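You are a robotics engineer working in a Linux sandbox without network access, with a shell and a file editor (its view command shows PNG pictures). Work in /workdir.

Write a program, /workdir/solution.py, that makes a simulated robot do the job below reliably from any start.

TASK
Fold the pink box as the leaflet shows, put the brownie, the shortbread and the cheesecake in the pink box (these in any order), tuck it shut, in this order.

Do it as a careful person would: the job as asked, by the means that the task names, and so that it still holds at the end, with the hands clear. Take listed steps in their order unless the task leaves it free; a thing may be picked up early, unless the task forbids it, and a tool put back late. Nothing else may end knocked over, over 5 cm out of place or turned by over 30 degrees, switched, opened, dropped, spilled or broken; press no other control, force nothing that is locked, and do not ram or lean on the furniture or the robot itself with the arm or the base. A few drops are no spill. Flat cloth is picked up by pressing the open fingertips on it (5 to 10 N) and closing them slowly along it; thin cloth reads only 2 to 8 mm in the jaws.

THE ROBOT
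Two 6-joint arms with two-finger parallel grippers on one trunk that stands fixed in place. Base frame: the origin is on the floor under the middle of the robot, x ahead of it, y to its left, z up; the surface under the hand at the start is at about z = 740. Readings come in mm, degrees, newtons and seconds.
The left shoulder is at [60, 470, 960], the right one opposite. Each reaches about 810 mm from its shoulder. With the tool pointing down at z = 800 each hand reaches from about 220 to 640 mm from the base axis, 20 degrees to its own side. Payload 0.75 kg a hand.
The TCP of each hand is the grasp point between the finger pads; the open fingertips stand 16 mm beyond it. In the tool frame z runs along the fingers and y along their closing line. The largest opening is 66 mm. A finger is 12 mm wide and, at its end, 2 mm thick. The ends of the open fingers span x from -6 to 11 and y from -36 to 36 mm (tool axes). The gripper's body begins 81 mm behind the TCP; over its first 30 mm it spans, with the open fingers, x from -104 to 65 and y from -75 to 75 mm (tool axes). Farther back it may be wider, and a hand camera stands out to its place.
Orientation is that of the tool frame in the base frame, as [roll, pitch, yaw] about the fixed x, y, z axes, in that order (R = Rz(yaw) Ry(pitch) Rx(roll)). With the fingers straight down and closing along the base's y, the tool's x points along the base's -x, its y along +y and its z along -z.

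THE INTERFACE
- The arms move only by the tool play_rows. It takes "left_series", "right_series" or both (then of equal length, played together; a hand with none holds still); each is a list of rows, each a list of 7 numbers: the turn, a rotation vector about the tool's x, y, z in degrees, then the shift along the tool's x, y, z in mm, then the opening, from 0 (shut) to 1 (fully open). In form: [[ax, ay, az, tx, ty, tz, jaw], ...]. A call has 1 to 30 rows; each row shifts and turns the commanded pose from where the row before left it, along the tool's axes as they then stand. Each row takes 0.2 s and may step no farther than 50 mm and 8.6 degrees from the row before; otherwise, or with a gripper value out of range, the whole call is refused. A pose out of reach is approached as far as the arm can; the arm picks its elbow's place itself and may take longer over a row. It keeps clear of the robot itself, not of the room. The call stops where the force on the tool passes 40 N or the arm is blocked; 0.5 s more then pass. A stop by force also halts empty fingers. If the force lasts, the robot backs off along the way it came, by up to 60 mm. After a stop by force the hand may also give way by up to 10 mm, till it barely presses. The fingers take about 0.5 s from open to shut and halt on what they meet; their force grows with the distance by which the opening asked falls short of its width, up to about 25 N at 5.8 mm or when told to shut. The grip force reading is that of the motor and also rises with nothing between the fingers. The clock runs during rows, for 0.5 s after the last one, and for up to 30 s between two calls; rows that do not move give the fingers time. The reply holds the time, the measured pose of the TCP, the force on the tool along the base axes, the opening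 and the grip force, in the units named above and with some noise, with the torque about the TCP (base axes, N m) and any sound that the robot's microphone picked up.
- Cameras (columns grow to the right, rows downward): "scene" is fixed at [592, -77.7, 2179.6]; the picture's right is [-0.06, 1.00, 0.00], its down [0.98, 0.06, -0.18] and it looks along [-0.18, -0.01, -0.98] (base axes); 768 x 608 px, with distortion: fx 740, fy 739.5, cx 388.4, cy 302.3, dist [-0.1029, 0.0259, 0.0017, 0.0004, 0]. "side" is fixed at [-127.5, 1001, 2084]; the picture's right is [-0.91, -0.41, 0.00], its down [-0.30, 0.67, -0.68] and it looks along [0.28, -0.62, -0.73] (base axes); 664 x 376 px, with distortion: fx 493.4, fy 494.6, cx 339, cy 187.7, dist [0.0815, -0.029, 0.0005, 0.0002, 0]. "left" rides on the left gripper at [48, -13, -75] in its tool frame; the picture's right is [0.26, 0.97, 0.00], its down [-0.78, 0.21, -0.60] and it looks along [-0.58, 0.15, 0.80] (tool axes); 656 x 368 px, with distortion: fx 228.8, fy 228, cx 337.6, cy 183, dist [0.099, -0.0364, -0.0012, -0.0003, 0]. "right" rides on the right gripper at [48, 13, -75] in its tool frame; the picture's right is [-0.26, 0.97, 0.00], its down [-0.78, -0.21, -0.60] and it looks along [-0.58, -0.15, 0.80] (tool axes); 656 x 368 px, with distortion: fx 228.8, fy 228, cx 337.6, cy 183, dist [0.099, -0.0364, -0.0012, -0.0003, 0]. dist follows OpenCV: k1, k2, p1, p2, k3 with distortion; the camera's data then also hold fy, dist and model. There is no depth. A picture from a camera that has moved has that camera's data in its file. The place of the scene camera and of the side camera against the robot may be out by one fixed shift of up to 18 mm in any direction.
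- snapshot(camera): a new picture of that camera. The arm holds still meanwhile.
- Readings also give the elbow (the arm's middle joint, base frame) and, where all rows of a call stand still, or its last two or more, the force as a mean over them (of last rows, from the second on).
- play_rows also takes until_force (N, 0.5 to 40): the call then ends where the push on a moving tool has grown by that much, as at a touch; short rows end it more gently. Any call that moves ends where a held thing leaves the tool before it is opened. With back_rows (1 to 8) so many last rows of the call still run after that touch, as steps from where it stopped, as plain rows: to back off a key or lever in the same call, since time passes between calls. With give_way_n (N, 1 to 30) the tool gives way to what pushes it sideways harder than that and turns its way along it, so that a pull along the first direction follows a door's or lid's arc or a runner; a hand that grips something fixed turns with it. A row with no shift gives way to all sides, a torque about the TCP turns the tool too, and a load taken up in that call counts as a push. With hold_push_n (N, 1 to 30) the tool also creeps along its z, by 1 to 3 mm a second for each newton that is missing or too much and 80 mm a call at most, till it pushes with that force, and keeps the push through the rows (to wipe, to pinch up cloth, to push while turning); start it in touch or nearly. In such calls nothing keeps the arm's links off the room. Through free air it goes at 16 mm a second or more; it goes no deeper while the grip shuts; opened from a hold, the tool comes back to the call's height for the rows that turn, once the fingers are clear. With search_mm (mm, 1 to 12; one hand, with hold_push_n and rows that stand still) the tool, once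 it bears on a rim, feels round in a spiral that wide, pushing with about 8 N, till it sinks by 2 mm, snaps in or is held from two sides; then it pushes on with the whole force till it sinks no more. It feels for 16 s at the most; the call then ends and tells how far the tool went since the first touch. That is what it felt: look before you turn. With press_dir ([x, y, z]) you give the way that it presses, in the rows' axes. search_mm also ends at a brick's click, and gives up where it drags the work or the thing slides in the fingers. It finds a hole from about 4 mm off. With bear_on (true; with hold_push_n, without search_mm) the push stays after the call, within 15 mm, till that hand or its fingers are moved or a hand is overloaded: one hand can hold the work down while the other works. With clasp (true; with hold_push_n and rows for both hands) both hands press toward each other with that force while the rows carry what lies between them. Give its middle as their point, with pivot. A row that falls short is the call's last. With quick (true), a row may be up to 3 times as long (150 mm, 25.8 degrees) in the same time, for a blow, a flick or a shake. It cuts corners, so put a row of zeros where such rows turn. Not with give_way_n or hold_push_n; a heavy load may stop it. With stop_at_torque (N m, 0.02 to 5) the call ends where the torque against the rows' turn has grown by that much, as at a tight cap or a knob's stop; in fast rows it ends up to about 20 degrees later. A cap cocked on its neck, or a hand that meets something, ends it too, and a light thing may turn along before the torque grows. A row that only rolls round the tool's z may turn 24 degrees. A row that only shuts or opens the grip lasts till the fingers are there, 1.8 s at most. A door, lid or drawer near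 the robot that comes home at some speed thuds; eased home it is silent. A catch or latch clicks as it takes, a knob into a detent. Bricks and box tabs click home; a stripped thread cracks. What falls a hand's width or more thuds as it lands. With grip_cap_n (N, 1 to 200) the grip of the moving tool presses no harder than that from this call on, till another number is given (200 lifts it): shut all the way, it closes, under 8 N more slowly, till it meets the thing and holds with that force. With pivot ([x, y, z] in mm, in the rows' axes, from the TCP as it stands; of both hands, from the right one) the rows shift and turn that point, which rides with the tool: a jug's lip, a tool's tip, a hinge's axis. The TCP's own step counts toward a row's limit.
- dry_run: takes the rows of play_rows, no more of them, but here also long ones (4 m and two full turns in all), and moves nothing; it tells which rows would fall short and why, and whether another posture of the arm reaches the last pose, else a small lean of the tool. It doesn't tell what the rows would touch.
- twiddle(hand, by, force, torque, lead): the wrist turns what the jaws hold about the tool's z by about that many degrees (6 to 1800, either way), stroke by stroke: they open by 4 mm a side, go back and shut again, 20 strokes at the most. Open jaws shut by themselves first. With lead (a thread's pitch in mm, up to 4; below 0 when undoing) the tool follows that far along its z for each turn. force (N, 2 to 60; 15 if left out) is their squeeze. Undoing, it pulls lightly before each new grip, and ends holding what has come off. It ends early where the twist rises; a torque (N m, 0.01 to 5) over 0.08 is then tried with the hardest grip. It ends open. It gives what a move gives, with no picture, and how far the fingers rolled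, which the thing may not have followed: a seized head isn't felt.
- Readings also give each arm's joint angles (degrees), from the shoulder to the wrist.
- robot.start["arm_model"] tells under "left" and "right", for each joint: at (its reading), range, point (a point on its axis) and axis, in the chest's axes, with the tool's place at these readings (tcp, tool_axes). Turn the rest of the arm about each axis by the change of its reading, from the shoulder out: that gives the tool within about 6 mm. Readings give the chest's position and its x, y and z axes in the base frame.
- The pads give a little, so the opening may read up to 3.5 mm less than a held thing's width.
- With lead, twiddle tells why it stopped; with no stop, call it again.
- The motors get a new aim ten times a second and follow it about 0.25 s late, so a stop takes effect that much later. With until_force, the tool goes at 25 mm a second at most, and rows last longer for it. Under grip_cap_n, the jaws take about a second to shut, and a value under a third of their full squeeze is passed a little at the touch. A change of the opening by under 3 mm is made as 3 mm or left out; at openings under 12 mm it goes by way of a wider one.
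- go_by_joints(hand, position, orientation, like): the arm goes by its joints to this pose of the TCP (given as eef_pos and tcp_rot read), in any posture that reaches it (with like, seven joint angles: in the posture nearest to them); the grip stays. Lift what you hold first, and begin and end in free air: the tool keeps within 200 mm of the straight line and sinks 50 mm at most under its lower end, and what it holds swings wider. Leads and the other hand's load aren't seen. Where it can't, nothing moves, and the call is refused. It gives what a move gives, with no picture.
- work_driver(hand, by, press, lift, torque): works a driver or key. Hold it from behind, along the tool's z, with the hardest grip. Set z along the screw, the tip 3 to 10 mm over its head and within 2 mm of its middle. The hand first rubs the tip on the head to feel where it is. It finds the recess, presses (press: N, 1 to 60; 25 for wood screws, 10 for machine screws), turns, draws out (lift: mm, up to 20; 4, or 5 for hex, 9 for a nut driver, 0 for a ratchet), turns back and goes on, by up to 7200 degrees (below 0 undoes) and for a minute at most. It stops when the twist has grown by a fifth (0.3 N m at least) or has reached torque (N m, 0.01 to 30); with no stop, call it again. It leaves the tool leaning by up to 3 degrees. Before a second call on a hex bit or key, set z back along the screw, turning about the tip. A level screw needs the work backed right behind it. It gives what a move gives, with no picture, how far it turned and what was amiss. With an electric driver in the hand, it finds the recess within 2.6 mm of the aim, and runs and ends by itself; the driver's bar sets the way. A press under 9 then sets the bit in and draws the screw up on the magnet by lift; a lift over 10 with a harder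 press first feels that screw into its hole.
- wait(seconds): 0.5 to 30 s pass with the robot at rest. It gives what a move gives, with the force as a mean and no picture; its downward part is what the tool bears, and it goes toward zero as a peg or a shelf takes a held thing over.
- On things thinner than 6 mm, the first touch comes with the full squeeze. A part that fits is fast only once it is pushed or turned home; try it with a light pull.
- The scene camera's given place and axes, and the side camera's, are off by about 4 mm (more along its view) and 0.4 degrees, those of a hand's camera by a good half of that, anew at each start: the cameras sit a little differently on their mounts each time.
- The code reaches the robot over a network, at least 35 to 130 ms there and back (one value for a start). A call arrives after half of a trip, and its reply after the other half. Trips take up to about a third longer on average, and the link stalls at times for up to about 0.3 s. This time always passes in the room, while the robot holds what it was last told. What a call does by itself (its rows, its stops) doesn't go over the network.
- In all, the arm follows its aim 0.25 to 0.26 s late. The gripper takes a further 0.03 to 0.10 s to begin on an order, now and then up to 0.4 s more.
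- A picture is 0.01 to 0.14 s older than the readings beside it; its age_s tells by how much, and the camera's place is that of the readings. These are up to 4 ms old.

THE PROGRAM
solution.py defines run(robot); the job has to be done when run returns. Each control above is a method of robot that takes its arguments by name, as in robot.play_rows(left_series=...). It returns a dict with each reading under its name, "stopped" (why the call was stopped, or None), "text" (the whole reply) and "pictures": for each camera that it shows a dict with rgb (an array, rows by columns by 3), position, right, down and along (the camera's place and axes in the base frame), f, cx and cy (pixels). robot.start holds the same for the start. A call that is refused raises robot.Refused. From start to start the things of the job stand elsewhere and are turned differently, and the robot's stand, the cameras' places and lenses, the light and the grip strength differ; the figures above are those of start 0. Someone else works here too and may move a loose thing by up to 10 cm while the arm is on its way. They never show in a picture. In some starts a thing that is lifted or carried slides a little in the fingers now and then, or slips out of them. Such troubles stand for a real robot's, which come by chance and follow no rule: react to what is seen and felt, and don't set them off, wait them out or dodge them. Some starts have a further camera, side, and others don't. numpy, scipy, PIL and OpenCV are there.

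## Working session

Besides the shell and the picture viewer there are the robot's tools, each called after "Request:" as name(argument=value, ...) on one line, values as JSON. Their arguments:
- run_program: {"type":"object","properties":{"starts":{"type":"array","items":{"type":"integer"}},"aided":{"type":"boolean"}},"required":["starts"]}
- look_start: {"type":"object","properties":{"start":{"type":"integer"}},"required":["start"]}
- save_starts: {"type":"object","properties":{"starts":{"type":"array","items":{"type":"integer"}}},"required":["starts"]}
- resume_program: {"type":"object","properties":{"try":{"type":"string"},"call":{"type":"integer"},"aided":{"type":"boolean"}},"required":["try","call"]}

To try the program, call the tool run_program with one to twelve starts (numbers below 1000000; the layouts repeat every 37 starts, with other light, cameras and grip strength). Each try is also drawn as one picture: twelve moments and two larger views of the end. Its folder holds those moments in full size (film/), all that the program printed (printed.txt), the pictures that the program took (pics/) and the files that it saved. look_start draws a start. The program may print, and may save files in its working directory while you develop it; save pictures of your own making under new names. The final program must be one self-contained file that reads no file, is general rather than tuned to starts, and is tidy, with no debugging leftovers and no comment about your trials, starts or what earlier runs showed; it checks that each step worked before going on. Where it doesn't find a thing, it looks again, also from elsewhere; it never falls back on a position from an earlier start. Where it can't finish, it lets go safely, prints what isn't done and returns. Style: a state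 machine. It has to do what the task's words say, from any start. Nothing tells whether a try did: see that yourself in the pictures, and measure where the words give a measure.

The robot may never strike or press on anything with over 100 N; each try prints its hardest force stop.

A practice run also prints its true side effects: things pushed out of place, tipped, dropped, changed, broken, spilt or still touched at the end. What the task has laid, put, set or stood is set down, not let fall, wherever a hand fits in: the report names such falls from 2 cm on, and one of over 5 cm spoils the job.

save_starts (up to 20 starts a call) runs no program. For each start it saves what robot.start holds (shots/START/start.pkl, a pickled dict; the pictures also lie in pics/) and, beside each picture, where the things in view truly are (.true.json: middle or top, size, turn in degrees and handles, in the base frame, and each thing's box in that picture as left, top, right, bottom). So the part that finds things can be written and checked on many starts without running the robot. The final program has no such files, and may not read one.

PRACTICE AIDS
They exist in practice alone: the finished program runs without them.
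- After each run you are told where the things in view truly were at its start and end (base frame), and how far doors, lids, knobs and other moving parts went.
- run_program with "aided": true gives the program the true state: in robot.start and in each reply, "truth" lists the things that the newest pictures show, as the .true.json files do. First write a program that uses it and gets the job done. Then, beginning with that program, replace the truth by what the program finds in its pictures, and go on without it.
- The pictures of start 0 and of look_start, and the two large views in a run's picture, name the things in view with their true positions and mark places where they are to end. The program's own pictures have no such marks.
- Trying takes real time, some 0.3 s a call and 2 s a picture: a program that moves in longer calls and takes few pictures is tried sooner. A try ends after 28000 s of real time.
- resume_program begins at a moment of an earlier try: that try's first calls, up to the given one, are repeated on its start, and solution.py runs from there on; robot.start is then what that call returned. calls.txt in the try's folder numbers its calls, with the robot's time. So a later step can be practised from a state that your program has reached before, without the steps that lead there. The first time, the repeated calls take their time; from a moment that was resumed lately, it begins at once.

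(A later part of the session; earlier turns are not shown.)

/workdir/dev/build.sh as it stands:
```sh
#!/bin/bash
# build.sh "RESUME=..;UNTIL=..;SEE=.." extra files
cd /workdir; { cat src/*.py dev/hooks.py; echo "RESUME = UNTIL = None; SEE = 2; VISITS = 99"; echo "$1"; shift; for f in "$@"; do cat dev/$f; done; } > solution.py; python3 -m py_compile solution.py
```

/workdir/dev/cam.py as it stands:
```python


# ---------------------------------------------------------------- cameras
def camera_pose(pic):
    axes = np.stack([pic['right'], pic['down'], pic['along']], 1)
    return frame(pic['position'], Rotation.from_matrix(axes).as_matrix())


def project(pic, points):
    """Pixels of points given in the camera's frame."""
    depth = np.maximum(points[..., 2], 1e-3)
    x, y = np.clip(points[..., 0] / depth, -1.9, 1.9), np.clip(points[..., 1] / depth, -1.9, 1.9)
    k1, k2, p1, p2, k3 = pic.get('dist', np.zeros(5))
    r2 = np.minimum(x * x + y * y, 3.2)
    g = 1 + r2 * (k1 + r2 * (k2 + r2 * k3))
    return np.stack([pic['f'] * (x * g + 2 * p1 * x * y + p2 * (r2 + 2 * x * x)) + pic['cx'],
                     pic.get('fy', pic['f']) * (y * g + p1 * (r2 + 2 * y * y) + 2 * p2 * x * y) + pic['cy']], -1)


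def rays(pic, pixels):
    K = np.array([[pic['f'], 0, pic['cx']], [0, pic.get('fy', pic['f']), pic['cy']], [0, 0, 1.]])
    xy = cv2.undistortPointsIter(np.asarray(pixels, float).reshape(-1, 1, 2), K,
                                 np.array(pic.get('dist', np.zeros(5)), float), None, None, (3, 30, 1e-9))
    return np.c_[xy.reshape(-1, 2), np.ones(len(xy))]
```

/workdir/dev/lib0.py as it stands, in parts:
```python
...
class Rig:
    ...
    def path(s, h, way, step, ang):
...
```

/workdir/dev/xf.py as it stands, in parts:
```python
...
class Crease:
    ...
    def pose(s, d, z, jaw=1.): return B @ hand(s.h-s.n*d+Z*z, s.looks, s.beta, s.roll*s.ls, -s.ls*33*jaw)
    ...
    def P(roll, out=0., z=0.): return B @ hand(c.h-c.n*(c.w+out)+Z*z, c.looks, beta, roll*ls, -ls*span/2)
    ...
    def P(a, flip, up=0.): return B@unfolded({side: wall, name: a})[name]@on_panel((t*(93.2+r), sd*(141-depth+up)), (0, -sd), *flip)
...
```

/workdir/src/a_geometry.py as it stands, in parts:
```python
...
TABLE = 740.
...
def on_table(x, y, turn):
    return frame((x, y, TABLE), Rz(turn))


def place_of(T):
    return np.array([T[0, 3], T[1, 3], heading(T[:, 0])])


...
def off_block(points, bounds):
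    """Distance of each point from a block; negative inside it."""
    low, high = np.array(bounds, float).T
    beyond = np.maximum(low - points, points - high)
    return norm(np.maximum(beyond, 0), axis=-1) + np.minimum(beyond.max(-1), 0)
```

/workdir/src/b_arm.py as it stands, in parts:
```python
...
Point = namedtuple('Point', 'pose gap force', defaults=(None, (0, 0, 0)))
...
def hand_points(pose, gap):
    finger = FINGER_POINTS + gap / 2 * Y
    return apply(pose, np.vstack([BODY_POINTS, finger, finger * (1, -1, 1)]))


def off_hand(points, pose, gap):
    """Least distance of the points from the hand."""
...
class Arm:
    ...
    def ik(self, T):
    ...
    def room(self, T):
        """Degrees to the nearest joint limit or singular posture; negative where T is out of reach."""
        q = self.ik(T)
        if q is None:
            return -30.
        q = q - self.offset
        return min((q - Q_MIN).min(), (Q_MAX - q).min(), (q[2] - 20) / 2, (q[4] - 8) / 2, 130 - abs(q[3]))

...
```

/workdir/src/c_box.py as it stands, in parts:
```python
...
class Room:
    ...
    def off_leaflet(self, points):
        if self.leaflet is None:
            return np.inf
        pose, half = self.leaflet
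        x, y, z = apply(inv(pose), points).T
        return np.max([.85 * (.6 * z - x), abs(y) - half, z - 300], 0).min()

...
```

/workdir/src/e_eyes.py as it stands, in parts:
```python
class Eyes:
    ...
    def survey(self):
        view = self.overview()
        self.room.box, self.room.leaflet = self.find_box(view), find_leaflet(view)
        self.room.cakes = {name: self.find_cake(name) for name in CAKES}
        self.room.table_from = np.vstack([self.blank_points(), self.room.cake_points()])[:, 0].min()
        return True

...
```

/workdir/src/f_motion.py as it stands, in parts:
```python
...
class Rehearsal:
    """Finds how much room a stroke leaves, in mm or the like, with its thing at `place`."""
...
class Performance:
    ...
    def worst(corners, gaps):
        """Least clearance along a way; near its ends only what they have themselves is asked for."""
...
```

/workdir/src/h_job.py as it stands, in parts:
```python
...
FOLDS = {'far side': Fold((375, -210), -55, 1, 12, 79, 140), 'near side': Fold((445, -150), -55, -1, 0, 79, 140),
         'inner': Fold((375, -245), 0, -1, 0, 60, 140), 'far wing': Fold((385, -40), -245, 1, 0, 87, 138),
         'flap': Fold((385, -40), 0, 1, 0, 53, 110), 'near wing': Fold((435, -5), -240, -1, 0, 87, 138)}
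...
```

```bash
cd /workdir; cat src/h_job.py dev/hooks.py dev/mock2.py dev/tmpflat.py
```

```text
# ------------------------------------------------------------------------------------------------ the job
# Where the arms work best on each part: the middle of the base (x, y), and where and how the hand meets the crease.
Fold = namedtuple('Fold', 'station along side lean goal top')
FOLDS = {'far side': Fold((375, -210), -55, 1, 12, 79, 140), 'near side': Fold((445, -150), -55, -1, 0, 79, 140),
         'inner': Fold((375, -245), 0, -1, 0, 60, 140), 'far wing': Fold((385, -40), -245, 1, 0, 87, 138),
         'flap': Fold((385, -40), 0, 1, 0, 53, 110), 'near wing': Fold((435, -5), -240, -1, 0, 87, 138)}
EAR_STATION, LOCK_STATION, LID_STATION, FILL_STATION = (380, -225), (385, -90), (400, -15), (370, 20)
KEEP_CLEAR = 190                                # cakes must lie beyond this y while the box is folded
SHELF = {'cheesecake': (33, -39), 'shortbread': (33, 39), 'brownie': (-30, 8)}         # their places in the box
ENOUGH, AMPLE = 5, 16                           # margins of a rehearsal


class Job:
    """The state machine. A state's method returns True when its step is seen to be done; otherwise it has made one
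    stroke toward that and is entered again."""

    def __init__(self, robot):
        self.rig, self.room = Rig(robot), Room()
        self.left, self.right = self.rig.arms
        self.eyes = Eyes(self.rig, self.room)
        self.visits, self.strokes = Counter(), Counter()
        ears = ['far back ear', 'near back ear', 'near front ear', 'far front ear']
        self.states = {
            'survey the table': self.eyes.survey,
            'calibrate the arms': self.eyes.calibrate,
            'set the cakes aside': self.set_cakes_aside,
            **{'raise the ' + name: partial(self.raise_panel, name) for name in ('far side', 'near side')},
            **{'turn in the ' + name: partial(self.turn_in, name) for name in ears},
            'raise the inner wall': partial(self.raise_panel, 'inner'),
            'lock the front wall': self.lock,
            **{'raise the ' + name: partial(self.raise_panel, name) for name in ('far wing', 'flap', 'near wing')},
            **{'square the ' + name: partial(self.square, name) for name in ears[1::-1]},
            'raise the back wall': self.raise_back,
            **{'put in the ' + name: partial(self.put_in, name) for name in CAKES},
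            'tuck the box shut': self.shut}
        self.state = next(iter(self.states))

    def run(self):
        names = list(self.states)
        while self.state and self.visits[self.state] < 16:
            self.visits[self.state] += 1
            try:
                if self.states[self.state]():
                    print('Done:', self.state)
                    self.state = dict(zip(names, names[1:])).get(self.state)
            except (Trouble, self.rig.robot.Refused) as trouble:
                print('Trouble (%s): %s' % (self.state, trouble))
                self.recover()
        self.recover(park=True)
        if self.state:
            print('Not done:', ', '.join(names[names.index(self.state):]))

    def recover(self, park=False):
        """Each hand lets go and draws back into free air."""
        for arm in self.rig.arms:
            try:
                if clearance(self.room, obstacles(self.rig, self.room, arm), arm.pose, arm.width) < 30:
                    gap, back = min(WIDE, arm.width + 22) if arm.width > .8 else 0, arm.pose @ frame(-45 * Z)
                    self.rig.move({arm: [Point(arm.pose, gap)]}, step=8, rest=3, grip=FIRM)
                    self.rig.move({arm: [back, raised(back, 25)]}, step=10, rest=2)
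                    arm.resume()
                if park:
                    self.eyes.park(arm)
            except (Trouble, self.rig.robot.Refused) as trouble:
                print('Trouble in drawing back: %s' % trouble)

    # -------------------------------------------------------------------------------------------- choosing strokes
    def rehearse(self, stroke, place, cake=None):
        rehearsal = Rehearsal(self.rig, self.room, place, cake)
        stroke(rehearsal)
        return rehearsal

    def choose(self, strokes, place):
        """The first of these strokes that has ample room with the box at `place`, or else the one with most."""
        own = 4 + self.room.off_leaflet(apply(place, card_points(self.room.angles)))
        best = (-np.inf, None)
        for stroke in strokes:
            best = max(best, (self.rehearse(stroke, place).margin, stroke), key=lambda choice: choice[0])
            if best[0] >= AMPLE:
                break
        return min(best[0], own), best[1]

    def perform(self, stroke, place, cake=None):
        first = self.rehearse(stroke, place, cake).arms[0]
        self.eyes.park(self.left if first is self.right else self.right)
        stroke(Performance(self.rig, self.room, place))

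    def stationed(self, strokes, station):
        """The stroke to make if the box stands well for it; otherwise the box is moved and None is returned."""
        margin, stroke = self.choose(strokes, self.room.box)
        astray = place_of(self.room.box) - (*station, 90)
        if margin >= ENOUGH and norm(astray[:2]) < 35 and abs(wrap(astray[2])) < 6:
            return stroke
        best = (-np.inf, None)
        for shift in sorted(product(range(-60, 61, 12), repeat=2), key=norm):
            place = on_table(*np.add(station, shift), 90)
            if AMPLE - norm(shift) / 8 > best[0]:
                best = max(best, (min(AMPLE, self.choose(strokes, place)[0]) - norm(shift) / 8, place),
                           key=lambda choice: choice[0])
        astray = place_of(inv(best[1]) @ self.room.box)
        if abs(astray[2]) < 6 and norm(astray[:2]) < (25 if margin >= ENOUGH else 7) and margin > -3:
            return stroke
        self.move_box(best[1])
        return None

    def move_box(self, to):
        angles, ways = self.room.angles, []
        if angles['front'] > 80:
            ways += [partial(carry, name='front', along=0, side=-1, lean=lean, to=to) for lean in (10, 25)]
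        for name, side in (('near side', -1), ('far side', 1)):
            if angles[name] > 60:
                ways += [partial(carry, name=name, along=along, side=side, lean=lean, to=to) for lean in (0, 12, 25)
                         for along in ((-40, -65, 0) if angles['back'] < 15 else (30,))]
        if angles['back'] < 15:
            ways = ways[2:] + ways[:2] if angles['front'] > 80 else ways
            ways += [partial(drag, spot=spot, looks=looks, lean=lean, to=to)
                     for lean, looks in ((0, -90), (20, -30), (35, -45)) for spot in ((-50, -15), (-50, 25))]
        margin, stroke = self.choose(ways, self.room.box)
        if margin < -3:
            raise Trouble('the box cannot be moved')
        self.perform(stroke, self.room.box)

    def work(self, strokes, station, expect):
        """Makes one of the strokes, or first moves the box. `expect` holds the angles that it should leave."""
        stroke = self.stationed(strokes, station)
        if stroke:
            self.strokes[self.state] += 1
            self.eyes.touched = dict(expect)
            self.perform(stroke, self.room.box)
            self.room.angles.update(expect)

    def reached(self, angle, goal, usual):
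        """A crease that stays short of its goal after the usual number of strokes is let off a little."""
        return angle >= goal - 2 * max(0, self.strokes[self.state] + 1 - usual)

    # -------------------------------------------------------------------------------------------- folding
    def raise_panel(self, name):
        fold = FOLDS[name]
        self.eyes.look(self.right, name, fold.along)
        angle = self.room.angles[name] + (self.room.angles['rim'] if name == 'inner' else 0)
        if angle > 45 and self.reached(angle, fold.goal, 4):
            return True
        where = dict(name=name, along=fold.along, side=fold.side)
        if angle < 10:
            strokes, expect = partial(prise, **where), {name: 22}
        elif 'wing' in name and angle > 55:
            strokes, expect = partial(flatten, **where), {name: 90}
        else:
            strokes = partial(scoop, top=fold.top, **where)
            expect = {'inner': 60, 'rim': 14} if name == 'inner' else {name: sprung(fold.top) - 2}
        self.work([partial(strokes, lean=fold.lean + more) for more in (0, 8)], fold.station, expect)

    @staticmethod
    def ear_strokes(name, top):
        return [partial(turn_ear, name=name, flip=flip, slant=slant, top=top)
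                for slant in (0, 8, -8, 16, -16) for flip in (1, -1)]

    def turn_in(self, name):
        self.eyes.look(self.right, name)
        if self.reached(self.room.angles[name], 72, 2):
            return True
        self.work(self.ear_strokes(name, 143), EAR_STATION, {name: 80})

    def square(self, name):
        """The back wall closes over the back ears only if they stand square."""
        self.eyes.look(self.right, name)
        if self.reached(self.room.angles[name], 86.5, 2):
            return True
        self.work([partial(steadied, stroke=stroke, along=-45 if 'near' in name else 25)
                   for stroke in self.ear_strokes(name, 154)], LID_STATION, {name: 90})

    def lock(self):
        self.eyes.look(self.left if self.room.box[1, 3] > LOCK_STATION[1] - 50 else self.right, 'front')
        angles = self.room.angles
        if angles['front'] > 84 and angles['rim'] + angles['inner'] > 168:
            return True
        self.work([lock_front], LOCK_STATION, {'front': 90, 'rim': 80, 'inner': 99, 'near side': 88, 'far side': 88,
                                               'near front ear': 90, 'far front ear': 90})

    def raise_back(self):
        self.eyes.look(self.right, 'lid')
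        back, lid = self.room.angles['back'], self.room.angles['lid']
        if back + lid > 24:
            return True
        if lid_point(back, lid)[1] < 11:
            stroke, expect = lift_lid, {'back': 8, 'lid': -2}
        else:
            stroke, expect = raise_back, {'back': 35, 'lid': -1}
        self.work([partial(steadied, stroke=stroke, along=0)], LID_STATION, expect)

    # -------------------------------------------------------------------------------------------- the cakes
    def cake_strokes(self, name, arm, places, most=np.inf):
        """Yields (awkwardness, stroke) for each way to take a cake to the first of `places(grasp)` that has room."""
        cake = self.room.cakes[name]
        for awkwardness, grasp, gap in cake_grasps(name):
            if awkwardness > most:
                return
            stroke = partial(move_cake, arm=arm, name=name, grasp=grasp, gap=gap)
            if arm.room(cake @ grasp) > 1 and self.rehearse(partial(stroke, to=cake), cake, name).margin > 4:
                for to in places:
                    if self.rehearse(partial(stroke, to=to), cake, name).margin > 4:
                        yield awkwardness, partial(stroke, to=to)
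                        break

    def handy(self, name):
        return any(self.cake_strokes(name, self.left, [self.room.cakes[name]], most=15))

    def set_aside(self, name):
        """The stroke that takes a cake to free table near the left arm, and its awkwardness."""
        cake, others = self.room.cakes[name], np.vstack([self.room.cake_points(but=name), self.eyes.blank_points()])
        for arm, ys in ((self.left, range(KEEP_CLEAR + 20, 400, 20)), (self.right, range(-60, 60, 20))):
            spots = [np.array([x, y, TABLE]) for x, y in product(range(340, 560, 20), ys)]
            spots = [spot for spot in spots if norm((others - spot)[:, :2], axis=1).min() > 72]
            near = cake[:3, 3] if arm is self.left else self.left.shoulder
            spots.sort(key=lambda spot: norm(spot - near) + 1500 * self.eyes.cluttered(spot))
            places = [frame(spot, Rz(heading(spot - arm.shoulder) - heading(cake[:3, 3] - arm.shoulder)) @ cake[:3, :3])
                      for spot in spots[:25]]
            for awkwardness, stroke in self.cake_strokes(name, arm, places):
                return awkwardness + 200 * (arm is self.right), stroke
        return np.inf, None

    def make_cake_stroke(self, name, stroke):
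        if stroke is None:
            raise Trouble('the %s cannot be taken' % name)
        self.perform(stroke, self.room.cakes[name], name)
        self.room.cakes[name] = stroke.keywords['to']

    def set_cakes_aside(self):
        todo = [name for name, cake in self.room.cakes.items() if cake[1, 3] < KEEP_CLEAR or not self.handy(name)]
        if not todo:
            return True
        name = min(todo, key=lambda name: self.set_aside(name)[0])
        self.eyes.look_at_cake(name)
        self.make_cake_stroke(name, self.set_aside(name)[1])
        self.eyes.look_at_cake(name, close=False)

    def inside(self, name):
        return abs(apply(inv(self.room.box) @ self.room.cakes[name], shell(cake_block(name), 100))[:, :2]).max() < 82

    def put_in(self, name):
        self.eyes.look(self.left, 'base')
        if not self.stationed([partial(brace_front)], FILL_STATION):
            return False
        self.eyes.look_at_cake(name, close=not self.inside(name))
        if self.inside(name):
            return True
        places = [self.room.box @ frame((*SHELF[name], CARD), Rz(turn))
                  for turn in (range(0, 360, 90) if name == 'brownie' else (90, 270))]
        stroke = next(self.cake_strokes(name, self.left, places, most=30), None) or self.set_aside(name)
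        self.make_cake_stroke(name, stroke[1])

    # -------------------------------------------------------------------------------------------- closing
    def shut(self):
        self.eyes.look(self.left, 'flap')
        angles = self.room.angles
        down = angles['back'] + angles['lid']
        if down > 177 or (down > 172 and self.strokes[self.state] > 3):
            return True
        if down > 166:
            self.work([press_lid], FILL_STATION, {'back': 89, 'lid': 91, 'flap': 87})
        elif down > 80:
            self.work([tuck], np.add(FILL_STATION, (0, 25)), {'back': 87, 'lid': 86, 'flap': 90})
        else:
            self.work([bend_lid], FILL_STATION, {'back': 53, 'lid': 47})


def run(robot):
    Job(robot).run()


# ==== development hooks
import pickle, os, time, sys, gzip, traceback
np.set_printoptions(precision=1, suppress=True, linewidth=220)
TN = {'far side': 'left side', 'near side': 'right side', 'front': 'front wall', 'rim': 'wall top', 'inner': 'inner wall', 'back': 'back wall', 'lid': 'lid', 'flap': 'lid flap', 'far wing': 'left lid wing', 'near wing': 'right lid wing', 'far front ear': 'left front ear', 'far back ear': 'left back ear', 'near front ear': 'right front ear', 'near back ear': 'right back ear'}
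SH = dict(zip(TN, 'FS NS FW RIM IW BW LID FL fw nw ffe fbe nfe nbe'.split()))
class Spy:
    def __init__(s, robot):
        s._r = robot; s.start = robot.start; s.Refused = robot.Refused; s.n = 0; s.truth = {}; s.fresh = {}; s.t = 0; s.log = []; s.dyn = []; s.rig = None; s.note(robot.start)
    def note(s, r):
        s.t = r.get('time_s', s.t)
        if r.get('truth'): s.fresh = {t['name']: t for t in r['truth']}; s.truth.update(s.fresh)
    def __getattr__(s, name):
        f = getattr(s._r, name)
        def call(**kw):
            r = f(**kw); s.n += 1; s.note(r)
            extra = [l for l in r['text'].split('\n') if l and not l.startswith(('time_s', 'left_', 'right_', 'chest', 'left joints allow', 'right joints allow', 'taken', 'stops so far')) and 'left the tool' not in l]
            if extra: print('   !!', s.n, [e[:140] for e in extra])
            if name == 'snapshot': s.pic = r['pictures'][kw['camera']]
            elif s.rig: s.dyn.append(dict(n=s.n, t=s.t, truth=dict(s.fresh), arms={a.name: dict(goal=a.goal, force=a.aim.point.force, gap=a.aim.point.gap, motors=a.aim.motors, lead=a.aim.lead, bias=a.bias, offset=a.offset, pos=r[a.name+'_eef_pos'], rot=r[a.name+'_tcp_rot'], F=r[a.name+'_force'], w=r[a.name+'_grip_width'], gf=r[a.name+'_gripper_force']) for a in s.rig.arms}))
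            return r
        return call
def true_state(T, angles):
    A = dict(angles); A.update({n: T['pink box '+t]['now'] for n, t in TN.items() if 'pink box '+t in T})
    b = T['pink box']; x0 = np.array([*b['centre'][:2], b['yaw']-90.])
    if 'pink box back wall' not in T and 'pink box lid' in T and A['back'] > 3:
        p = apply(inv(on_table(*x0)), T['pink box lid']['pivot']); A['back'] = heading([-p[0]-96.6, p[2]-1.5])
    U = unfolded(A); M, P = [np.zeros(3)], [b['centre']]
    for n, t in TN.items():
        if 'pink box '+t in T and 'ear' not in n and 'wing' not in n:
            M.append(apply(U[n], PANELS[n].pivot)); P.append(T['pink box '+t]['pivot'])
    M, P = np.array(M), np.array(P, float)
    x = least_squares(lambda x: np.r_[(apply(on_table(*x), M)-P)[:, :2].ravel(), x[2]-x0[2]], x0).x
    return on_table(*x), A
def show(A): return ' '.join('%s=%.0f' % (SH[n], a) for n, a in A.items() if abs(a) > .9)
def packed(pic): return {**pic, 'rgb': cv2.imencode('.png', pic['rgb'])[1]}
_view = Rig.view
def view(self, arm=None):
    v = _view(self, arm); v.record = dict(n=self.robot.n, pic=packed(self.robot.pic), pose=v.pose, arm=arm and arm.name, q=arm and arm.q); return v
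Rig.view = view
_perform = Job.perform
def perform(self, stroke, place, cake=None):
    f = getattr(stroke, 'func', stroke); k = getattr(stroke, 'keywords', {}); spy = self.rig.robot
    print('  >', spy.n, '%.0fs' % spy.t, f.__name__, *[getattr(getattr(v, 'func', v), '__name__', None) or getattr(v, 'name', None) or (place_of(v).round() if n == 'to' else v) for n, v in k.items() if n != 'grasp'], 'margin %.0f' % self.rehearse(stroke, place, cake).margin)
    _perform(self, stroke, place, cake)
Job.perform = perform
_calibrate = calibrate
def calibrate(arms, sightings, box):
    B = _calibrate(arms, sightings, box); job = JOB[0]; spy = job.rig.robot
    print('  cal', [sum(s[0].arm is a for s in sightings) for a in arms], *[a.offset for a in arms])
    spy.log.append(dict(kind='cal', views=[s[0].record for s in sightings], box0=box, box=B, truth=dict(spy.truth)))
    if spy.truth: job.delta = (B-true_state(spy.truth, job.room.angles)[0])[:3, 3]; print('  delta', job.delta)
    return B
_look_at_cake = Eyes.look_at_cake
def look_at_cake(self, name, close=True):
    _look_at_cake(self, name, close); spy = self.rig.robot
    if name in spy.truth:
        t = spy.truth[name]; e = place_of(self.room.cakes[name])-[*(t['centre'][:2]+JOB[0].delta[:2]), t['yaw']]; e[2] = wrap(e[2], 90 if name == 'brownie' else 180)
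        print('    cake', name, t['centre'], t['tilt'], 'err', e)
Eyes.look_at_cake = look_at_cake
_find_cake = find_cake
def find_cake(view, name, centre, reach, *a, **k):
    c = _find_cake(view, name, centre, reach, *a, **k); spy = JOB[0].rig.robot
    if max(reach) > 50: spy.log.append(dict(kind='cake', views=[view.record], name=name, centre=centre, found=c, truth=dict(spy.truth), delta=JOB[0].delta))
    return c
JOB = []
def save(job, name):
    eyes = {k: v for k, v in job.eyes.__dict__.items() if k not in ('rig', 'room', 'table')}
    pickle.dump(dict(n=job.rig.robot.n, arms=[{**a.__dict__, 'aim': (a.aim.motors, tuple(a.aim.point), a.aim.lead)} for a in job.rig.arms], room=job.room.__dict__, eyes=eyes, table=job.eyes.table and {**job.eyes.table.record, 'pose': job.eyes.table.pose}, state=job.state, visits=job.visits, strokes=job.strokes, delta=job.delta, truth=job.rig.robot.truth), open(name, 'wb'))
def unpacked(record, arms=()):
    v = View({**record['pic'], 'rgb': cv2.imdecode(record['pic']['rgb'], 1)}, next((a for a in arms if a.name == record['arm']), None)); v.pose = record['pose']; v.q = record['q']; v.record = record; return v
def restore(job, path):
    d = pickle.load(open(path, 'rb')); spy = job.rig.robot; spy.n = d['n']; spy.truth = {**d['truth'], **spy.truth}
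    for a, s in zip(job.rig.arms, d['arms']): a.__dict__.update(s); a.aim = Aim(s['aim'][0], Point(*s['aim'][1]), s['aim'][2])
    job.room.__dict__.update(d['room']); job.eyes.__dict__.update(d['eyes']); job.eyes.table = unpacked(d['table']); job.state, job.visits, job.strokes, job.delta = d['state'], d['visits'], d['strokes'], d['delta']
class Halt(BaseException): pass
def run(robot):
    spy = Spy(robot); job = Job(spy); spy.rig = job.rig; JOB[:] = [job]; job.delta = np.zeros(3); t0 = time.time()
    if RESUME: restore(job, '/workdir/runs/'+RESUME)
    def hooked(name, f):
        def state():
            if name == UNTIL or job.visits[name] > VISITS: save(job, 'ck_end.pkl'); print('HALT call', spy.n); raise Halt
            job.visits[name] -= 1
            if job.eyes.table: save(job, 'ck_%d.pkl' % spy.n)
            job.visits[name] += 1
            return f()
        return state
    job.states = {n: hooked(n, f) for n, f in job.states.items()}
    try: globals().get('experiment', Job.run)(job)
    except Halt: pass
    except Exception: traceback.print_exc(file=sys.stdout)
    finally:
        pickle.dump(spy.log, open('log.pkl', 'wb')); pickle.dump(spy.dyn, open('dyn.pkl', 'wb')); print('END', job.state, 'calls', spy.n, 'sim %.0f real %.0f cpu %.0f' % (spy.t, time.time()-t0, time.process_time()))
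def observe(self, views, name):
    spy = self.rig.robot; job = JOB[0]; room = self.room; rec = dict(kind='look', views=[v.record for v in views], name=name, box0=room.box, angles0=dict(room.angles), touched=dict(self.touched), delta=job.delta, state=job.state)
    if spy.truth:
        T = {}
        rec['scene'] = self.rig.view().record; T = {**spy.truth} if 'pink box' not in spy.fresh else {**{k: v for k, v in spy.truth.items() if k not in ('pink box back wall',) or k in spy.fresh}}
        B, A = true_state(T, room.angles); B = frame(job.delta*(1, 1, 0))@B; rec.update(box=B, angles=A, truth=T, fresh=list(spy.fresh))
    spy.log.append(rec)
    if SEE:
        _observe(self, views, name); rec.update(box1=room.box, angles1=dict(room.angles))
    if spy.truth:
        err = '' if not SEE else 'ERR %s %s' % (place_of(inv(B)@room.box), show({n: room.angles[n]-a for n, a in A.items() if abs(room.angles[n]-a) > 2.5}))
        changed = {n: a for n, a in A.items() if abs(a-getattr(job, 'last', {}).get(n, 0)) > 1.5 or n == name}; job.last = A
        print('    look', spy.n, name, place_of(B).round(), ' '.join('%s=%.0f' % (SH[n], a) for n, a in changed.items()), err)
        if SEE < 2: room.box = B; room.angles.update(A)
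    else: print('    look', spy.n, name, place_of(room.box).round(), show(room.angles))
    self.touched = {}
_observe = getattr(Eyes, 'observe', None); Eyes.observe = observe
"""Kinematic stand-in: arms follow exactly, strokes leave what was expected."""
import sys,pickle,runpy,json,os,time
import numpy as np
from scipy.spatial.transform import Rotation as Ro
def go(S):
    st=pickle.load(open(f'/workdir/shots/{S}/start.pkl','rb')); st.pop('truth',None)
    things={t['name']:t for t in json.load(open(f'/workdir/shots/{S}/pics/000_scene.true.json'))['things']}
    G={'__name__':'sol'}; exec(compile(open('/workdir/solution.py').read(),'solution.py','exec'),G)
    class M:
        Refused=RuntimeError; mock=1
        def __init__(s):
            s.T={}; s.w={}; s.t=0
            for h in ('left','right'):
                T=np.eye(4); T[:3,3]=st[h+'_eef_pos']; T[:3,:3]=Ro.from_euler('xyz',st[h+'_tcp_rot'],degrees=True).as_matrix(); s.T[h]=T; s.w[h]=66
            s.start=dict(st); s.start.update(s.rd())
        def rd(s):
            r=dict(stopped=None,text='',time_s=s.t,pictures=st['pictures'])
            for h in s.T: r.update({h+'_eef_pos':s.T[h][:3,3].tolist(),h+'_tcp_rot':Ro.from_matrix(s.T[h][:3,:3]).as_euler('xyz',degrees=True).tolist(),h+'_grip_width':max(s.w[h],8),h+'_force':[0,0,0],h+'_ft_torque':[0,0,0],h+'_joint angles':[0]*7,h+'_gripper_force':0})
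            return r
        def play_rows(s,**k):
            n=0
            for h in s.T:
                for r in k.get(h+'_series',[]):
                    assert np.linalg.norm(r[:3])<=8.6 and np.linalg.norm(r[3:6])<=50
                    D=np.eye(4); D[:3,:3]=Ro.from_rotvec(np.radians(r[:3])).as_matrix(); D[:3,3]=r[3:6]; s.T[h]=s.T[h]@D; s.w[h]=66*r[6]
                n=max(n,len(k.get(h+'_series',[])))
            assert 0<n<=30; s.t+=.6+.2*n
            return s.rd()
        def snapshot(s,camera): return s.rd()
        def wait(s,seconds): s.t+=seconds; return s.rd()
    E=G['Eyes']; ot=G['on_table']
    E.observe=lambda self,views,name: None
    E.find_cake=lambda self,name: ot(*things[name]['centre'][:2],things[name]['yaw'])
    G['find_cake']=lambda view,name,*a,**k: G['JOB'][0].room.cakes[name]
    G['sight_blank']=lambda view,box:(view,np.linalg.inv(view.pose)@box,np.eye(6)*.01)
    G['save']=lambda *a:None; G['RESUME']=None; G['packed']=lambda p:None
    os.makedirs('/tmp/mock',exist_ok=True); os.chdir('/tmp/mock'); G['run'](M())
for S in sys.argv[1:]: print('#### start',S); go(S)
exec(open('/workdir/dev/cam.py').read()); _src = open('/workdir/dev/flat.py').read(); exec(_src[:_src.index('def calibrate')])
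def sight_blank(view, box):
    pic = JOB[0].rig.robot.pic
    if getattr(JOB[0].rig.robot._r, 'mock', 0): return (view, inv(view.pose)@box, np.eye(6)*.01)
    T, n, m, H = flat_fit(pic, inv(view.pose)@box)
    return (view, T, inv(H+1e-6*np.eye(6))) if n > 100 and m < .3 else None
```

```bash
cd /workdir; cat dev/flat.py dev/cam.py; cat > dev/h1.py <<'EOF'
import sys; sys.path.insert(0,'/workdir/dev')
import mock2
EOF
dev/build.sh "SEE=0;VISITS=4" tmpflat.py; time python3 dev/mock2.py 23 2>&1 | tail -40
```

```text
TABLE = 740.
HALF = [(203.3, 0), (203.3, 32.5), (206.3, 34.5), (206.3, 66), (203.3, 68), (203.3, 86), (154.4, 88.5), (147.7, 88.5), (147.7, 92), (96.6, 92), (96.6, 94.5), (152.5, 94.5), (152.5, 131), (133, 141), (93.2, 141), (93.2, 142.7), (-93.2, 142.7), (-93.2, 141), (-132, 141), (-152, 131), (-152, 94.5), (-96.6, 94.5), (-96.6, 92), (-147.7, 92), (-147.7, 87.2), (-155, 87.2), (-156, 95), (-162, 105), (-178, 118), (-202, 130.5), (-308, 130.5), (-325, 87.2), (-331, 87.2), (-331, 83), (-374.5, 70.5)]
OUT = np.array(HALF + [(u, -v) for u, v in HALF[:0:-1]])
SLOTS = [np.array([(88, s*33), (91.8, s*33), (91.8, s*68), (88, s*68)])[::-s] for s in (1, -1)]
def samples(polys, ds=3):
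    P = []; N = []
    for poly in polys:
        for a, b in zip(poly, np.roll(poly, -1, 0)):
            L = np.linalg.norm(b-a)
            if L < 6: continue
            t = (b-a)/L
            for s in np.linspace(2, L-2, max(2, int(L/ds))): P.append(a+t*s); N.append([t[1], -t[0]])
    return np.array(P), np.array(N)
def flat_fit(cam, T, radii=(30, 20, 12, 6, 4, 3, 3), dbg=None):
    f = cv2.GaussianBlur(cam['rgb'].astype(np.float32), (0, 0), 0.7)+2; bg = f[..., 2]/f[..., 1]; rg = f[..., 0]/f[..., 1]
    blue = f[..., 2]; H, W = blue.shape
    pink = ((bg > 0.85) & (rg > 1.13) & (blue > 50)).astype(np.float32)
    wood = ((bg < 0.72) & (rg > 1.2) & (f[..., 0] > 45)).astype(np.float32)
    P2, N2 = samples([OUT]+SLOTS); app = apply
    for rad in radii:
        c = inv(T)[:3, 3]
        z = np.where(((c[:2]-P2)*N2).sum(1) > 0, 0.3, 2.9)
        P = np.c_[P2, z]; N = np.c_[N2, 0*z]; Tn = np.c_[-N2[:, 1], N2[:, 0], 0*z]
        Pc = app(T, P); uv = project(cam, Pc)
        t = project(cam, app(T, P+Tn*.5))-uv; n = np.c_[t[:, 1], -t[:, 0]]; n /= np.linalg.norm(n, axis=1)[:, None]+1e-9
        n *= np.sign(((project(cam, app(T, P+N*.5))-uv)*n).sum(1))[:, None]
        ok = (Pc[:, 2] > 20) & (np.hypot(Pc[:, 0], Pc[:, 1]) < 1.6*Pc[:, 2]) & (uv[:, 0] > 4) & (uv[:, 0] < W-5) & (uv[:, 1] > 4) & (uv[:, 1] < H-5)
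        P, uv, n = P[ok], uv[ok], n[ok]
        if len(P) < 20: return T, 0, 9, None
        s = np.arange(-rad-3, rad+3.1, .5)
        G = (uv[:, None]+s[None, :, None]*n[:, None]).astype(np.float32)
        smp = lambda im: cv2.remap(im, G[..., 0], G[..., 1], cv2.INTER_LINEAR, borderMode=cv2.BORDER_CONSTANT)
        pk, wd, bl = smp(pink), smp(wood), smp(blue)
        sc = (bl[:, 5:-7]-bl[:, 7:-5])*(pk[:, :-12] > .5)*((wd[:, 12:] > .5) | (wd[:, 9:-3] > .5))
        sc = sc*(1-0.3*np.abs(s[6:-6])/rad)
        k = sc.argmax(1); i = np.arange(len(k)); good = (sc[i, k] > 8) & (k > 0) & (k < sc.shape[1]-1)
        gr = bl[:, 5:-7]-bl[:, 7:-5]; kk = np.clip(k, 1, sc.shape[1]-2)
        a, b, c = gr[i, kk-1], gr[i, kk], gr[i, kk+1]
        off = s[6:-6][k]+.5*np.clip(.5*(a-c)/np.minimum(a-2*b+c, -1e-3), -1, 1)
        P, n, tgt = P[good], n[good], (uv+off[:, None]*n)[good]
        if len(P) < 20: return T, 0, 9, None
        for it in range(4):
            res = lambda T: ((project(cam, app(T, P))-tgt)*n).sum(1)
            r0 = res(T)
            J = np.stack([(res(twist(e*.01)@T)-r0)/.01 for e in np.eye(6)], 1)
            w = 1/(1+(r0/max(.6, rad/4))**2)
            Hs = J.T@(J*w[:, None])
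            T = twist(np.linalg.solve(Hs+np.diag([.02]*3+[.05]*3)*(rad*rad/4), -J.T@(w*r0)))@T
    r0 = res(T)
    return T, int((abs(r0) < 1).sum()), float(np.median(abs(r0))), Hs
def calibrate(rig, views, B0):
    """views: (arm, q, box->camera, information)"""
    arms = list(rig.arms.values())
    prior = np.r_[np.tile(np.r_[1, .6, .6, 2, 2, 2.5, 2, 2, 2, .3, .3, .3], 2), 30, 30, 1., 5]
    W = [np.linalg.cholesky(inv(inv(H+1e-6*np.eye(6))*.7**2+np.diag([.4]*3+[.08]*3)**2)).T for _, _, _, H in views]
    def box(x): return frame(B0[:3, 3]+x[24:27], Rz(x[27])@B0[:3, :3])
    def errs(x):
        out = []
        for arm, q, T, _ in views:
            y = x[12*arms.index(arm):][:12]
            out.append(untwist(inv(arm.fk(q+y[:6])@arm.given_mount@twist(y[6:]))@box(x)@inv(T)))
        return out
    x = least_squares(lambda x: np.r_[np.concatenate([w@e for w, e in zip(W, errs(x*prior))]), x], np.zeros(28), loss='soft_l1', f_scale=2).x*prior
    for i, arm in enumerate(arms):
        q = arm.ik(arm.goal)-arm.offset
        arm.offset = x[12*i:12*i+6]; arm.mount = arm.given_mount@twist(x[12*i+6:12*i+12]); arm.goal = arm.fk(q+arm.offset)
        print(arm.name, 'offset', arm.offset.round(2).tolist(), 'mount', x[12*i+6:12*i+12].round(2).tolist())
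    return box(x)


# ---------------------------------------------------------------- cameras
def camera_pose(pic):
    axes = np.stack([pic['right'], pic['down'], pic['along']], 1)
    return frame(pic['position'], Rotation.from_matrix(axes).as_matrix())


def project(pic, points):
    """Pixels of points given in the camera's frame."""
    depth = np.maximum(points[..., 2], 1e-3)
    x, y = np.clip(points[..., 0] / depth, -1.9, 1.9), np.clip(points[..., 1] / depth, -1.9, 1.9)
    k1, k2, p1, p2, k3 = pic.get('dist', np.zeros(5))
    r2 = np.minimum(x * x + y * y, 3.2)
    g = 1 + r2 * (k1 + r2 * (k2 + r2 * k3))
    return np.stack([pic['f'] * (x * g + 2 * p1 * x * y + p2 * (r2 + 2 * x * x)) + pic['cx'],
                     pic.get('fy', pic['f']) * (y * g + p1 * (r2 + 2 * y * y) + 2 * p2 * x * y) + pic['cy']], -1)


def rays(pic, pixels):
    K = np.array([[pic['f'], 0, pic['cx']], [0, pic.get('fy', pic['f']), pic['cy']], [0, 0, 1.]])
    xy = cv2.undistortPointsIter(np.asarray(pixels, float).reshape(-1, 1, 2), K,
                                 np.array(pic.get('dist', np.zeros(5)), float), None, None, (3, 30, 1e-9))
    return np.c_[xy.reshape(-1, 2), np.ones(len(xy))]
#### start 23
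Done: survey the table
  cal [4, 8] [0. 0. 0. 0. 0. 0.] [0. 0. 0. 0. 0. 0.]
Done: calibrate the arms
Done: set the cakes aside
  > 36 79s drag (-50, -15) -90 0 [ 399. -150.   90.] margin 59
  > 53 110s drag (-50, -15) -90 0 [ 399. -150.   90.] margin 59
  > 70 141s drag (-50, -15) -90 0 [ 399. -150.   90.] margin 59
  > 87 171s drag (-50, -15) -90 0 [ 399. -150.   90.] margin 59
HALT call 99
END raise the far side calls 99 sim 191 real 16 cpu 16
real	0m16.345s
user	0m16.241s
sys	0m0.104s
```

```bash
cd /workdir; cat > dev/h2.py <<'EOF'
def verbose(job, stroke, place, cake=None):
    r = Rehearsal(job.rig, job.room, place, cake); worst = {}
    def move(arm, way, **_):
        for point in map(as_point, way):
            gap = r.last[arm].gap if point.gap is None else point.gap
            r.last[arm] = Point(point.pose, gap); pose = r.place @ point.pose; P = hand_points(pose, gap); low = P[P[:, 2] < TABLE+4, 0]
            for k, v in dict(room=3*arm.room(pose), plat=off_block(P, r.room.PLATFORM).min(), leaf=r.room.off_leaflet(P), things=off_hand(r.things, pose, gap)+6, edge=low.min(initial=np.inf)-r.room.table_from+15).items():
                if v < worst.get(k, (np.inf,))[0]: worst[k] = (round(float(v)), arm.name[0], pose[:3, 3].round().tolist()) + ((arm.ik(pose).round().tolist() if arm.ik(pose) is not None else None,) if k == 'room' else ())
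    r.move = move; stroke(r); print(worst)
EOF
cat > dev/h3.py <<'EOF'
def experiment(job):
    job.eyes.survey(); print(place_of(job.room.box), job.room.table_from)
    f = FOLDS['far side']
    for st in ((375,-210),(399,-150),(350,-200)):
        verbose(job, partial(prise, name='far side', along=f.along, side=f.side, lean=f.lean), on_table(*st, 90))
EOF
dev/build.sh "SEE=0;VISITS=4" tmpflat.py h2.py h3.py; time python3 dev/mock2.py 23 2>&1 | tail -40; grep -n "def prise" -A32 dev/xf.py; grep -n "class Sec" -A25 dev/xf.py
```

```text
#### start 23
[398. -52.  89.] 253.69517272578167
{'room': (-65, 'r', [475.0, -255.0, 765.0], [32.0, 29.0, 127.0, -152.0, 23.0, 87.0]), 'plat': (131, 'r', [475.0, -255.0, 765.0]), 'leaf': (83, 'r', [496.0, -255.0, 745.0]), 'things': (363, 'r', [475.0, -255.0, 765.0]), 'edge': (211, 'r', [475.0, -255.0, 765.0])}
{'room': (3, 'r', [502.0, -195.0, 762.0], [36.0, 34.0, 110.0, -94.0, 10.0, 33.0]), 'plat': (149, 'r', [499.0, -195.0, 765.0]), 'leaf': (28, 'r', [520.0, -195.0, 745.0]), 'things': (302, 'r', [499.0, -195.0, 765.0]), 'edge': (235, 'r', [499.0, -195.0, 765.0])}
{'room': (-52, 'r', [450.0, -245.0, 765.0], [37.0, 28.0, 131.0, -147.0, 26.0, 86.0]), 'plat': (113, 'r', [450.0, -245.0, 765.0]), 'leaf': (91, 'r', [471.0, -245.0, 757.0]), 'things': (357, 'r', [460.0, -245.0, 746.0]), 'edge': (186, 'r', [450.0, -245.0, 765.0])}
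END survey the table calls 3 sim 7 real 0 cpu 1
46:def prise(A, name, along, ls, beta, top=30, cap=12, press=25, bias=6., w=None, turn=4, inside=9, wait=0, soft=None):
47-    c = Crease(name, along, ls, beta, w); span = min(62, c.w+inside); j = span/66
48-    def P(roll, out=0., z=0.): return B @ hand(c.h-c.n*(c.w+out)+Z*z, c.looks, beta, roll*ls, -ls*span/2)
49-    def Q(roll, z=0.): return B @ hand(c.h+c.n*(span-c.w+3)+Z*(3+z), c.looks, beta, roll*ls, ls*span/2)
50-    g.travel({A: [(P(6, 8, 70), j), P(6, 8, 12)]})
51-    g.move({A: [P(6, 8, 1), (P(6, 8), j, (0, 0, -3)), (P(6, -3), j, c.force(0, 3, -3)), (Q(3.3), j, c.force(0, 3, -6)), (Q(3.3), j, c.force(0, 3, -press))]}, step=4)
52-    f = c.force(0, bias, -press)
53-    g.move({A: [(Q(3.3), 0, f)]*3+[(Q(r), 0, f) for r in np.arange(3, -1, -.25)]}, step=50, grip_cap_n=cap); w0 = A.width
54-    if soft: g.move({A: [(Q(-10), max(0, w0-10)/66, f)]}, turn=turn)
55-    for t in np.arange(top, 15, -8)[::-1]:
56-        g.move({A: [(Q(-t), max(0, w0-10)/66, f)]}, turn=turn, grip_cap_n=soft or cap); print('%d: w %.1f %s F %s' % (t, A.width, (tang('rim'), tang(name)), (B[:3, :3].T@A.force).round()), end='; ')
57-    if wait: g.take(rb.wait(seconds=wait))
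58-    print(name, 'prise w', w0, A.width, g.reply[A.name+'_gripper_force'], 'ang', tang(name), 'F', B[:3, :3].T@A.force)
59-    g.move({A: [(Q(-top), None, (0, 0, -6)), (Q(-top), 1, (0, 0, -3)), (Q(-top), 1, (0, 0, -3)), (Q(-top, 6), 1), Q(-top/2, 50)]}, step=12); rep('prised')
60-def push_over(A, name, along, ls, beta, top, a0=10., roll=10, pre=7., wait=10, log=True):
61-    c = Crease(name, along, ls, beta, roll=roll); w = c.w; phi = roll+6; r = w-13
62-    g.travel({A: [(c.pose(w+7, 70), 1.), c.pose(w+7, 12)]})
63-    g.move({A: [c.pose(w+7, 1), (c.pose(w-2, 1), 1, c.force(0, pre, 0))]}, step=4); print(' in', c.at(A), tang(name), end='; ')
64-    def pt(a):
65-        j = np.interp(a, (25, 60), (1, .5))
66-        if a >= 90-phi: return c.arc(a, r, 4.5, j)
67-        m = min((w*sin(a)-1)/cos(phi), 13)
68-        return (c.pose(w*cos(a)-m*sin(phi)+1, w*sin(a)-m*cos(phi), j), j, c.force(a, np.interp(a, (20, 60), (pre, 2)), 3.2))
69-    way = [pt(a) for a in np.arange(a0+4, top+1, 4)]
70-    for part in ((way[:4], way[4:9], way[9:16], way[16:]) if log else (way,)):
71-        g.move({A: part}, step=10); print(c.at(A), tang(name), end='; ')
72-    g.take(rb.wait(seconds=wait)); print(' held', tang(name))
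73-    g.move({A: [c.arc(a, r, 0, .5) for a in range(int(top)-10, 60, -10)]+[c.pose(18, 70, .5)]}, step=14); rep('rest')
74-def swing(a, T, A=None):
75-    q0, q1 = a.ik(a.goal if A is None else A), a.ik(T); n = int(abs(q1-q0).max()/6)+1
76-    return [a.fk(q0+(q1-q0)*t) for t in np.arange(1, n+1)/n]
77-def home(*arms):
78-    g.travel({a: swing(a, tool([330, -250*a.side, 900], 0)) for a in arms})
real	0m0.868s
user	0m0.983s
sys	0m0.088s
```

```bash
cd /workdir; grep -n "prise(" dev/[a-g]*.py | cut -c1-220; grep -n "class Crease" -A22 dev/xf.py | cut -c1-240
```

```text
dev/f11.py:6:        prise(R, 'near wing', -235, -1, 0, top=44, wait=6); look(R); rep('pr'); checkpoint('n', rb, g, B)
dev/f20.py:8:            prise(R, 'flap', 0, 1, 0, top=44, wait=6, press=21); look(R)
dev/f20.py:14:            prise(R, 'near wing', -235, -1, 0, top=44, wait=6, press=21); look(R)
dev/f3.py:5:    prise(R, 'far side', -50, 1, 14); home(R); retruth()
dev/f3.py:10:    prise(R, 'near side', 0, -1, 12, top=28); home(R); retruth()
dev/f7.py:5:    prise(R, 'inner', 0, -1, 0, w=48.9, top=44, wait=3); look(R)
dev/f9.py:13:    prise(R, 'inner', 0, -1, 0, w=48.9, top=44, wait=3, soft=6); look(R)
9:class Crease:
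10-    def __init__(s, name, along, ls, beta, w=None, roll=8):
11-        p = PANELS[name]; s.name = name; s.n = -p.out; s.w = w or ((p.outline-p.pivot[:2])@p.out[:2]).max()
12-        s.h = p.pivot*[1, 1, 0]+along*np.array([abs(s.n[1]), abs(s.n[0]), 0]); s.ls = ls; s.beta = beta; s.roll = roll
13-        s.looks = heading(s.n)-90*ls
14-    def pose(s, d, z, jaw=1.): return B @ hand(s.h-s.n*d+Z*z, s.looks, s.beta, s.roll*s.ls, -s.ls*33*jaw)
15-    def force(s, a, rad, tan): return B[:3, :3] @ (s.n*(rad*cos(a)+tan*sin(a))+Z*(-rad*sin(a)+tan*cos(a)))
16-    def edge(s, a, rad=5., tan=2.): return (s.pose(s.w*cos(a), s.w*sin(a)), 1, s.force(a, rad, tan))
17-    def arc(s, a, r, tan=3.5, jaw=1.): return (s.pose(r*cos(a)+1.5*sin(a), 1.5+r*sin(a), jaw), jaw, s.force(a, 0, tan))
18-    def at(s, arm):
19-        p = apply(inv(B)@arm.pose, [np.interp(s.beta, (-4, 4), CHISEL), -s.ls*arm.width/2, 0])-s.h
20-        return np.array([-p@s.n, p[2]])
21-def retruth(pic=True):
22-    global B
23-    if pic: g.picture("scene")
24-    if type(rb._r).__name__ == "M" and "B" in globals(): return
25-    T = {t['name']: t for t in rb.truth}; t = T['pink box']; c = np.array(t['centre'][:2], float); a = t['yaw']-90
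26-    if 'pink box lid' in T and abs(T['pink box lid'].get('now', 0)) < 2 and abs(T.get('pink box back wall', {}).get('now', 0)) < 2: a = a+wrap(heading(c-T['pink box lid']['centre'][:2])-a)/2
27-    B = frame([c[0]+1.5, c[1]-.5, 740], Rz(a))
28-def std(x, y): return frame([x, y, 740], Rz(90))
29-def planar(T): return frame([T[0, 3], T[1, 3], 740], Rz(heading(T[:, 0])))
30-def hold(H, uv, looks, lean, to=None, force=22, z=3, jaw=1., up=70):
31-    global B
```

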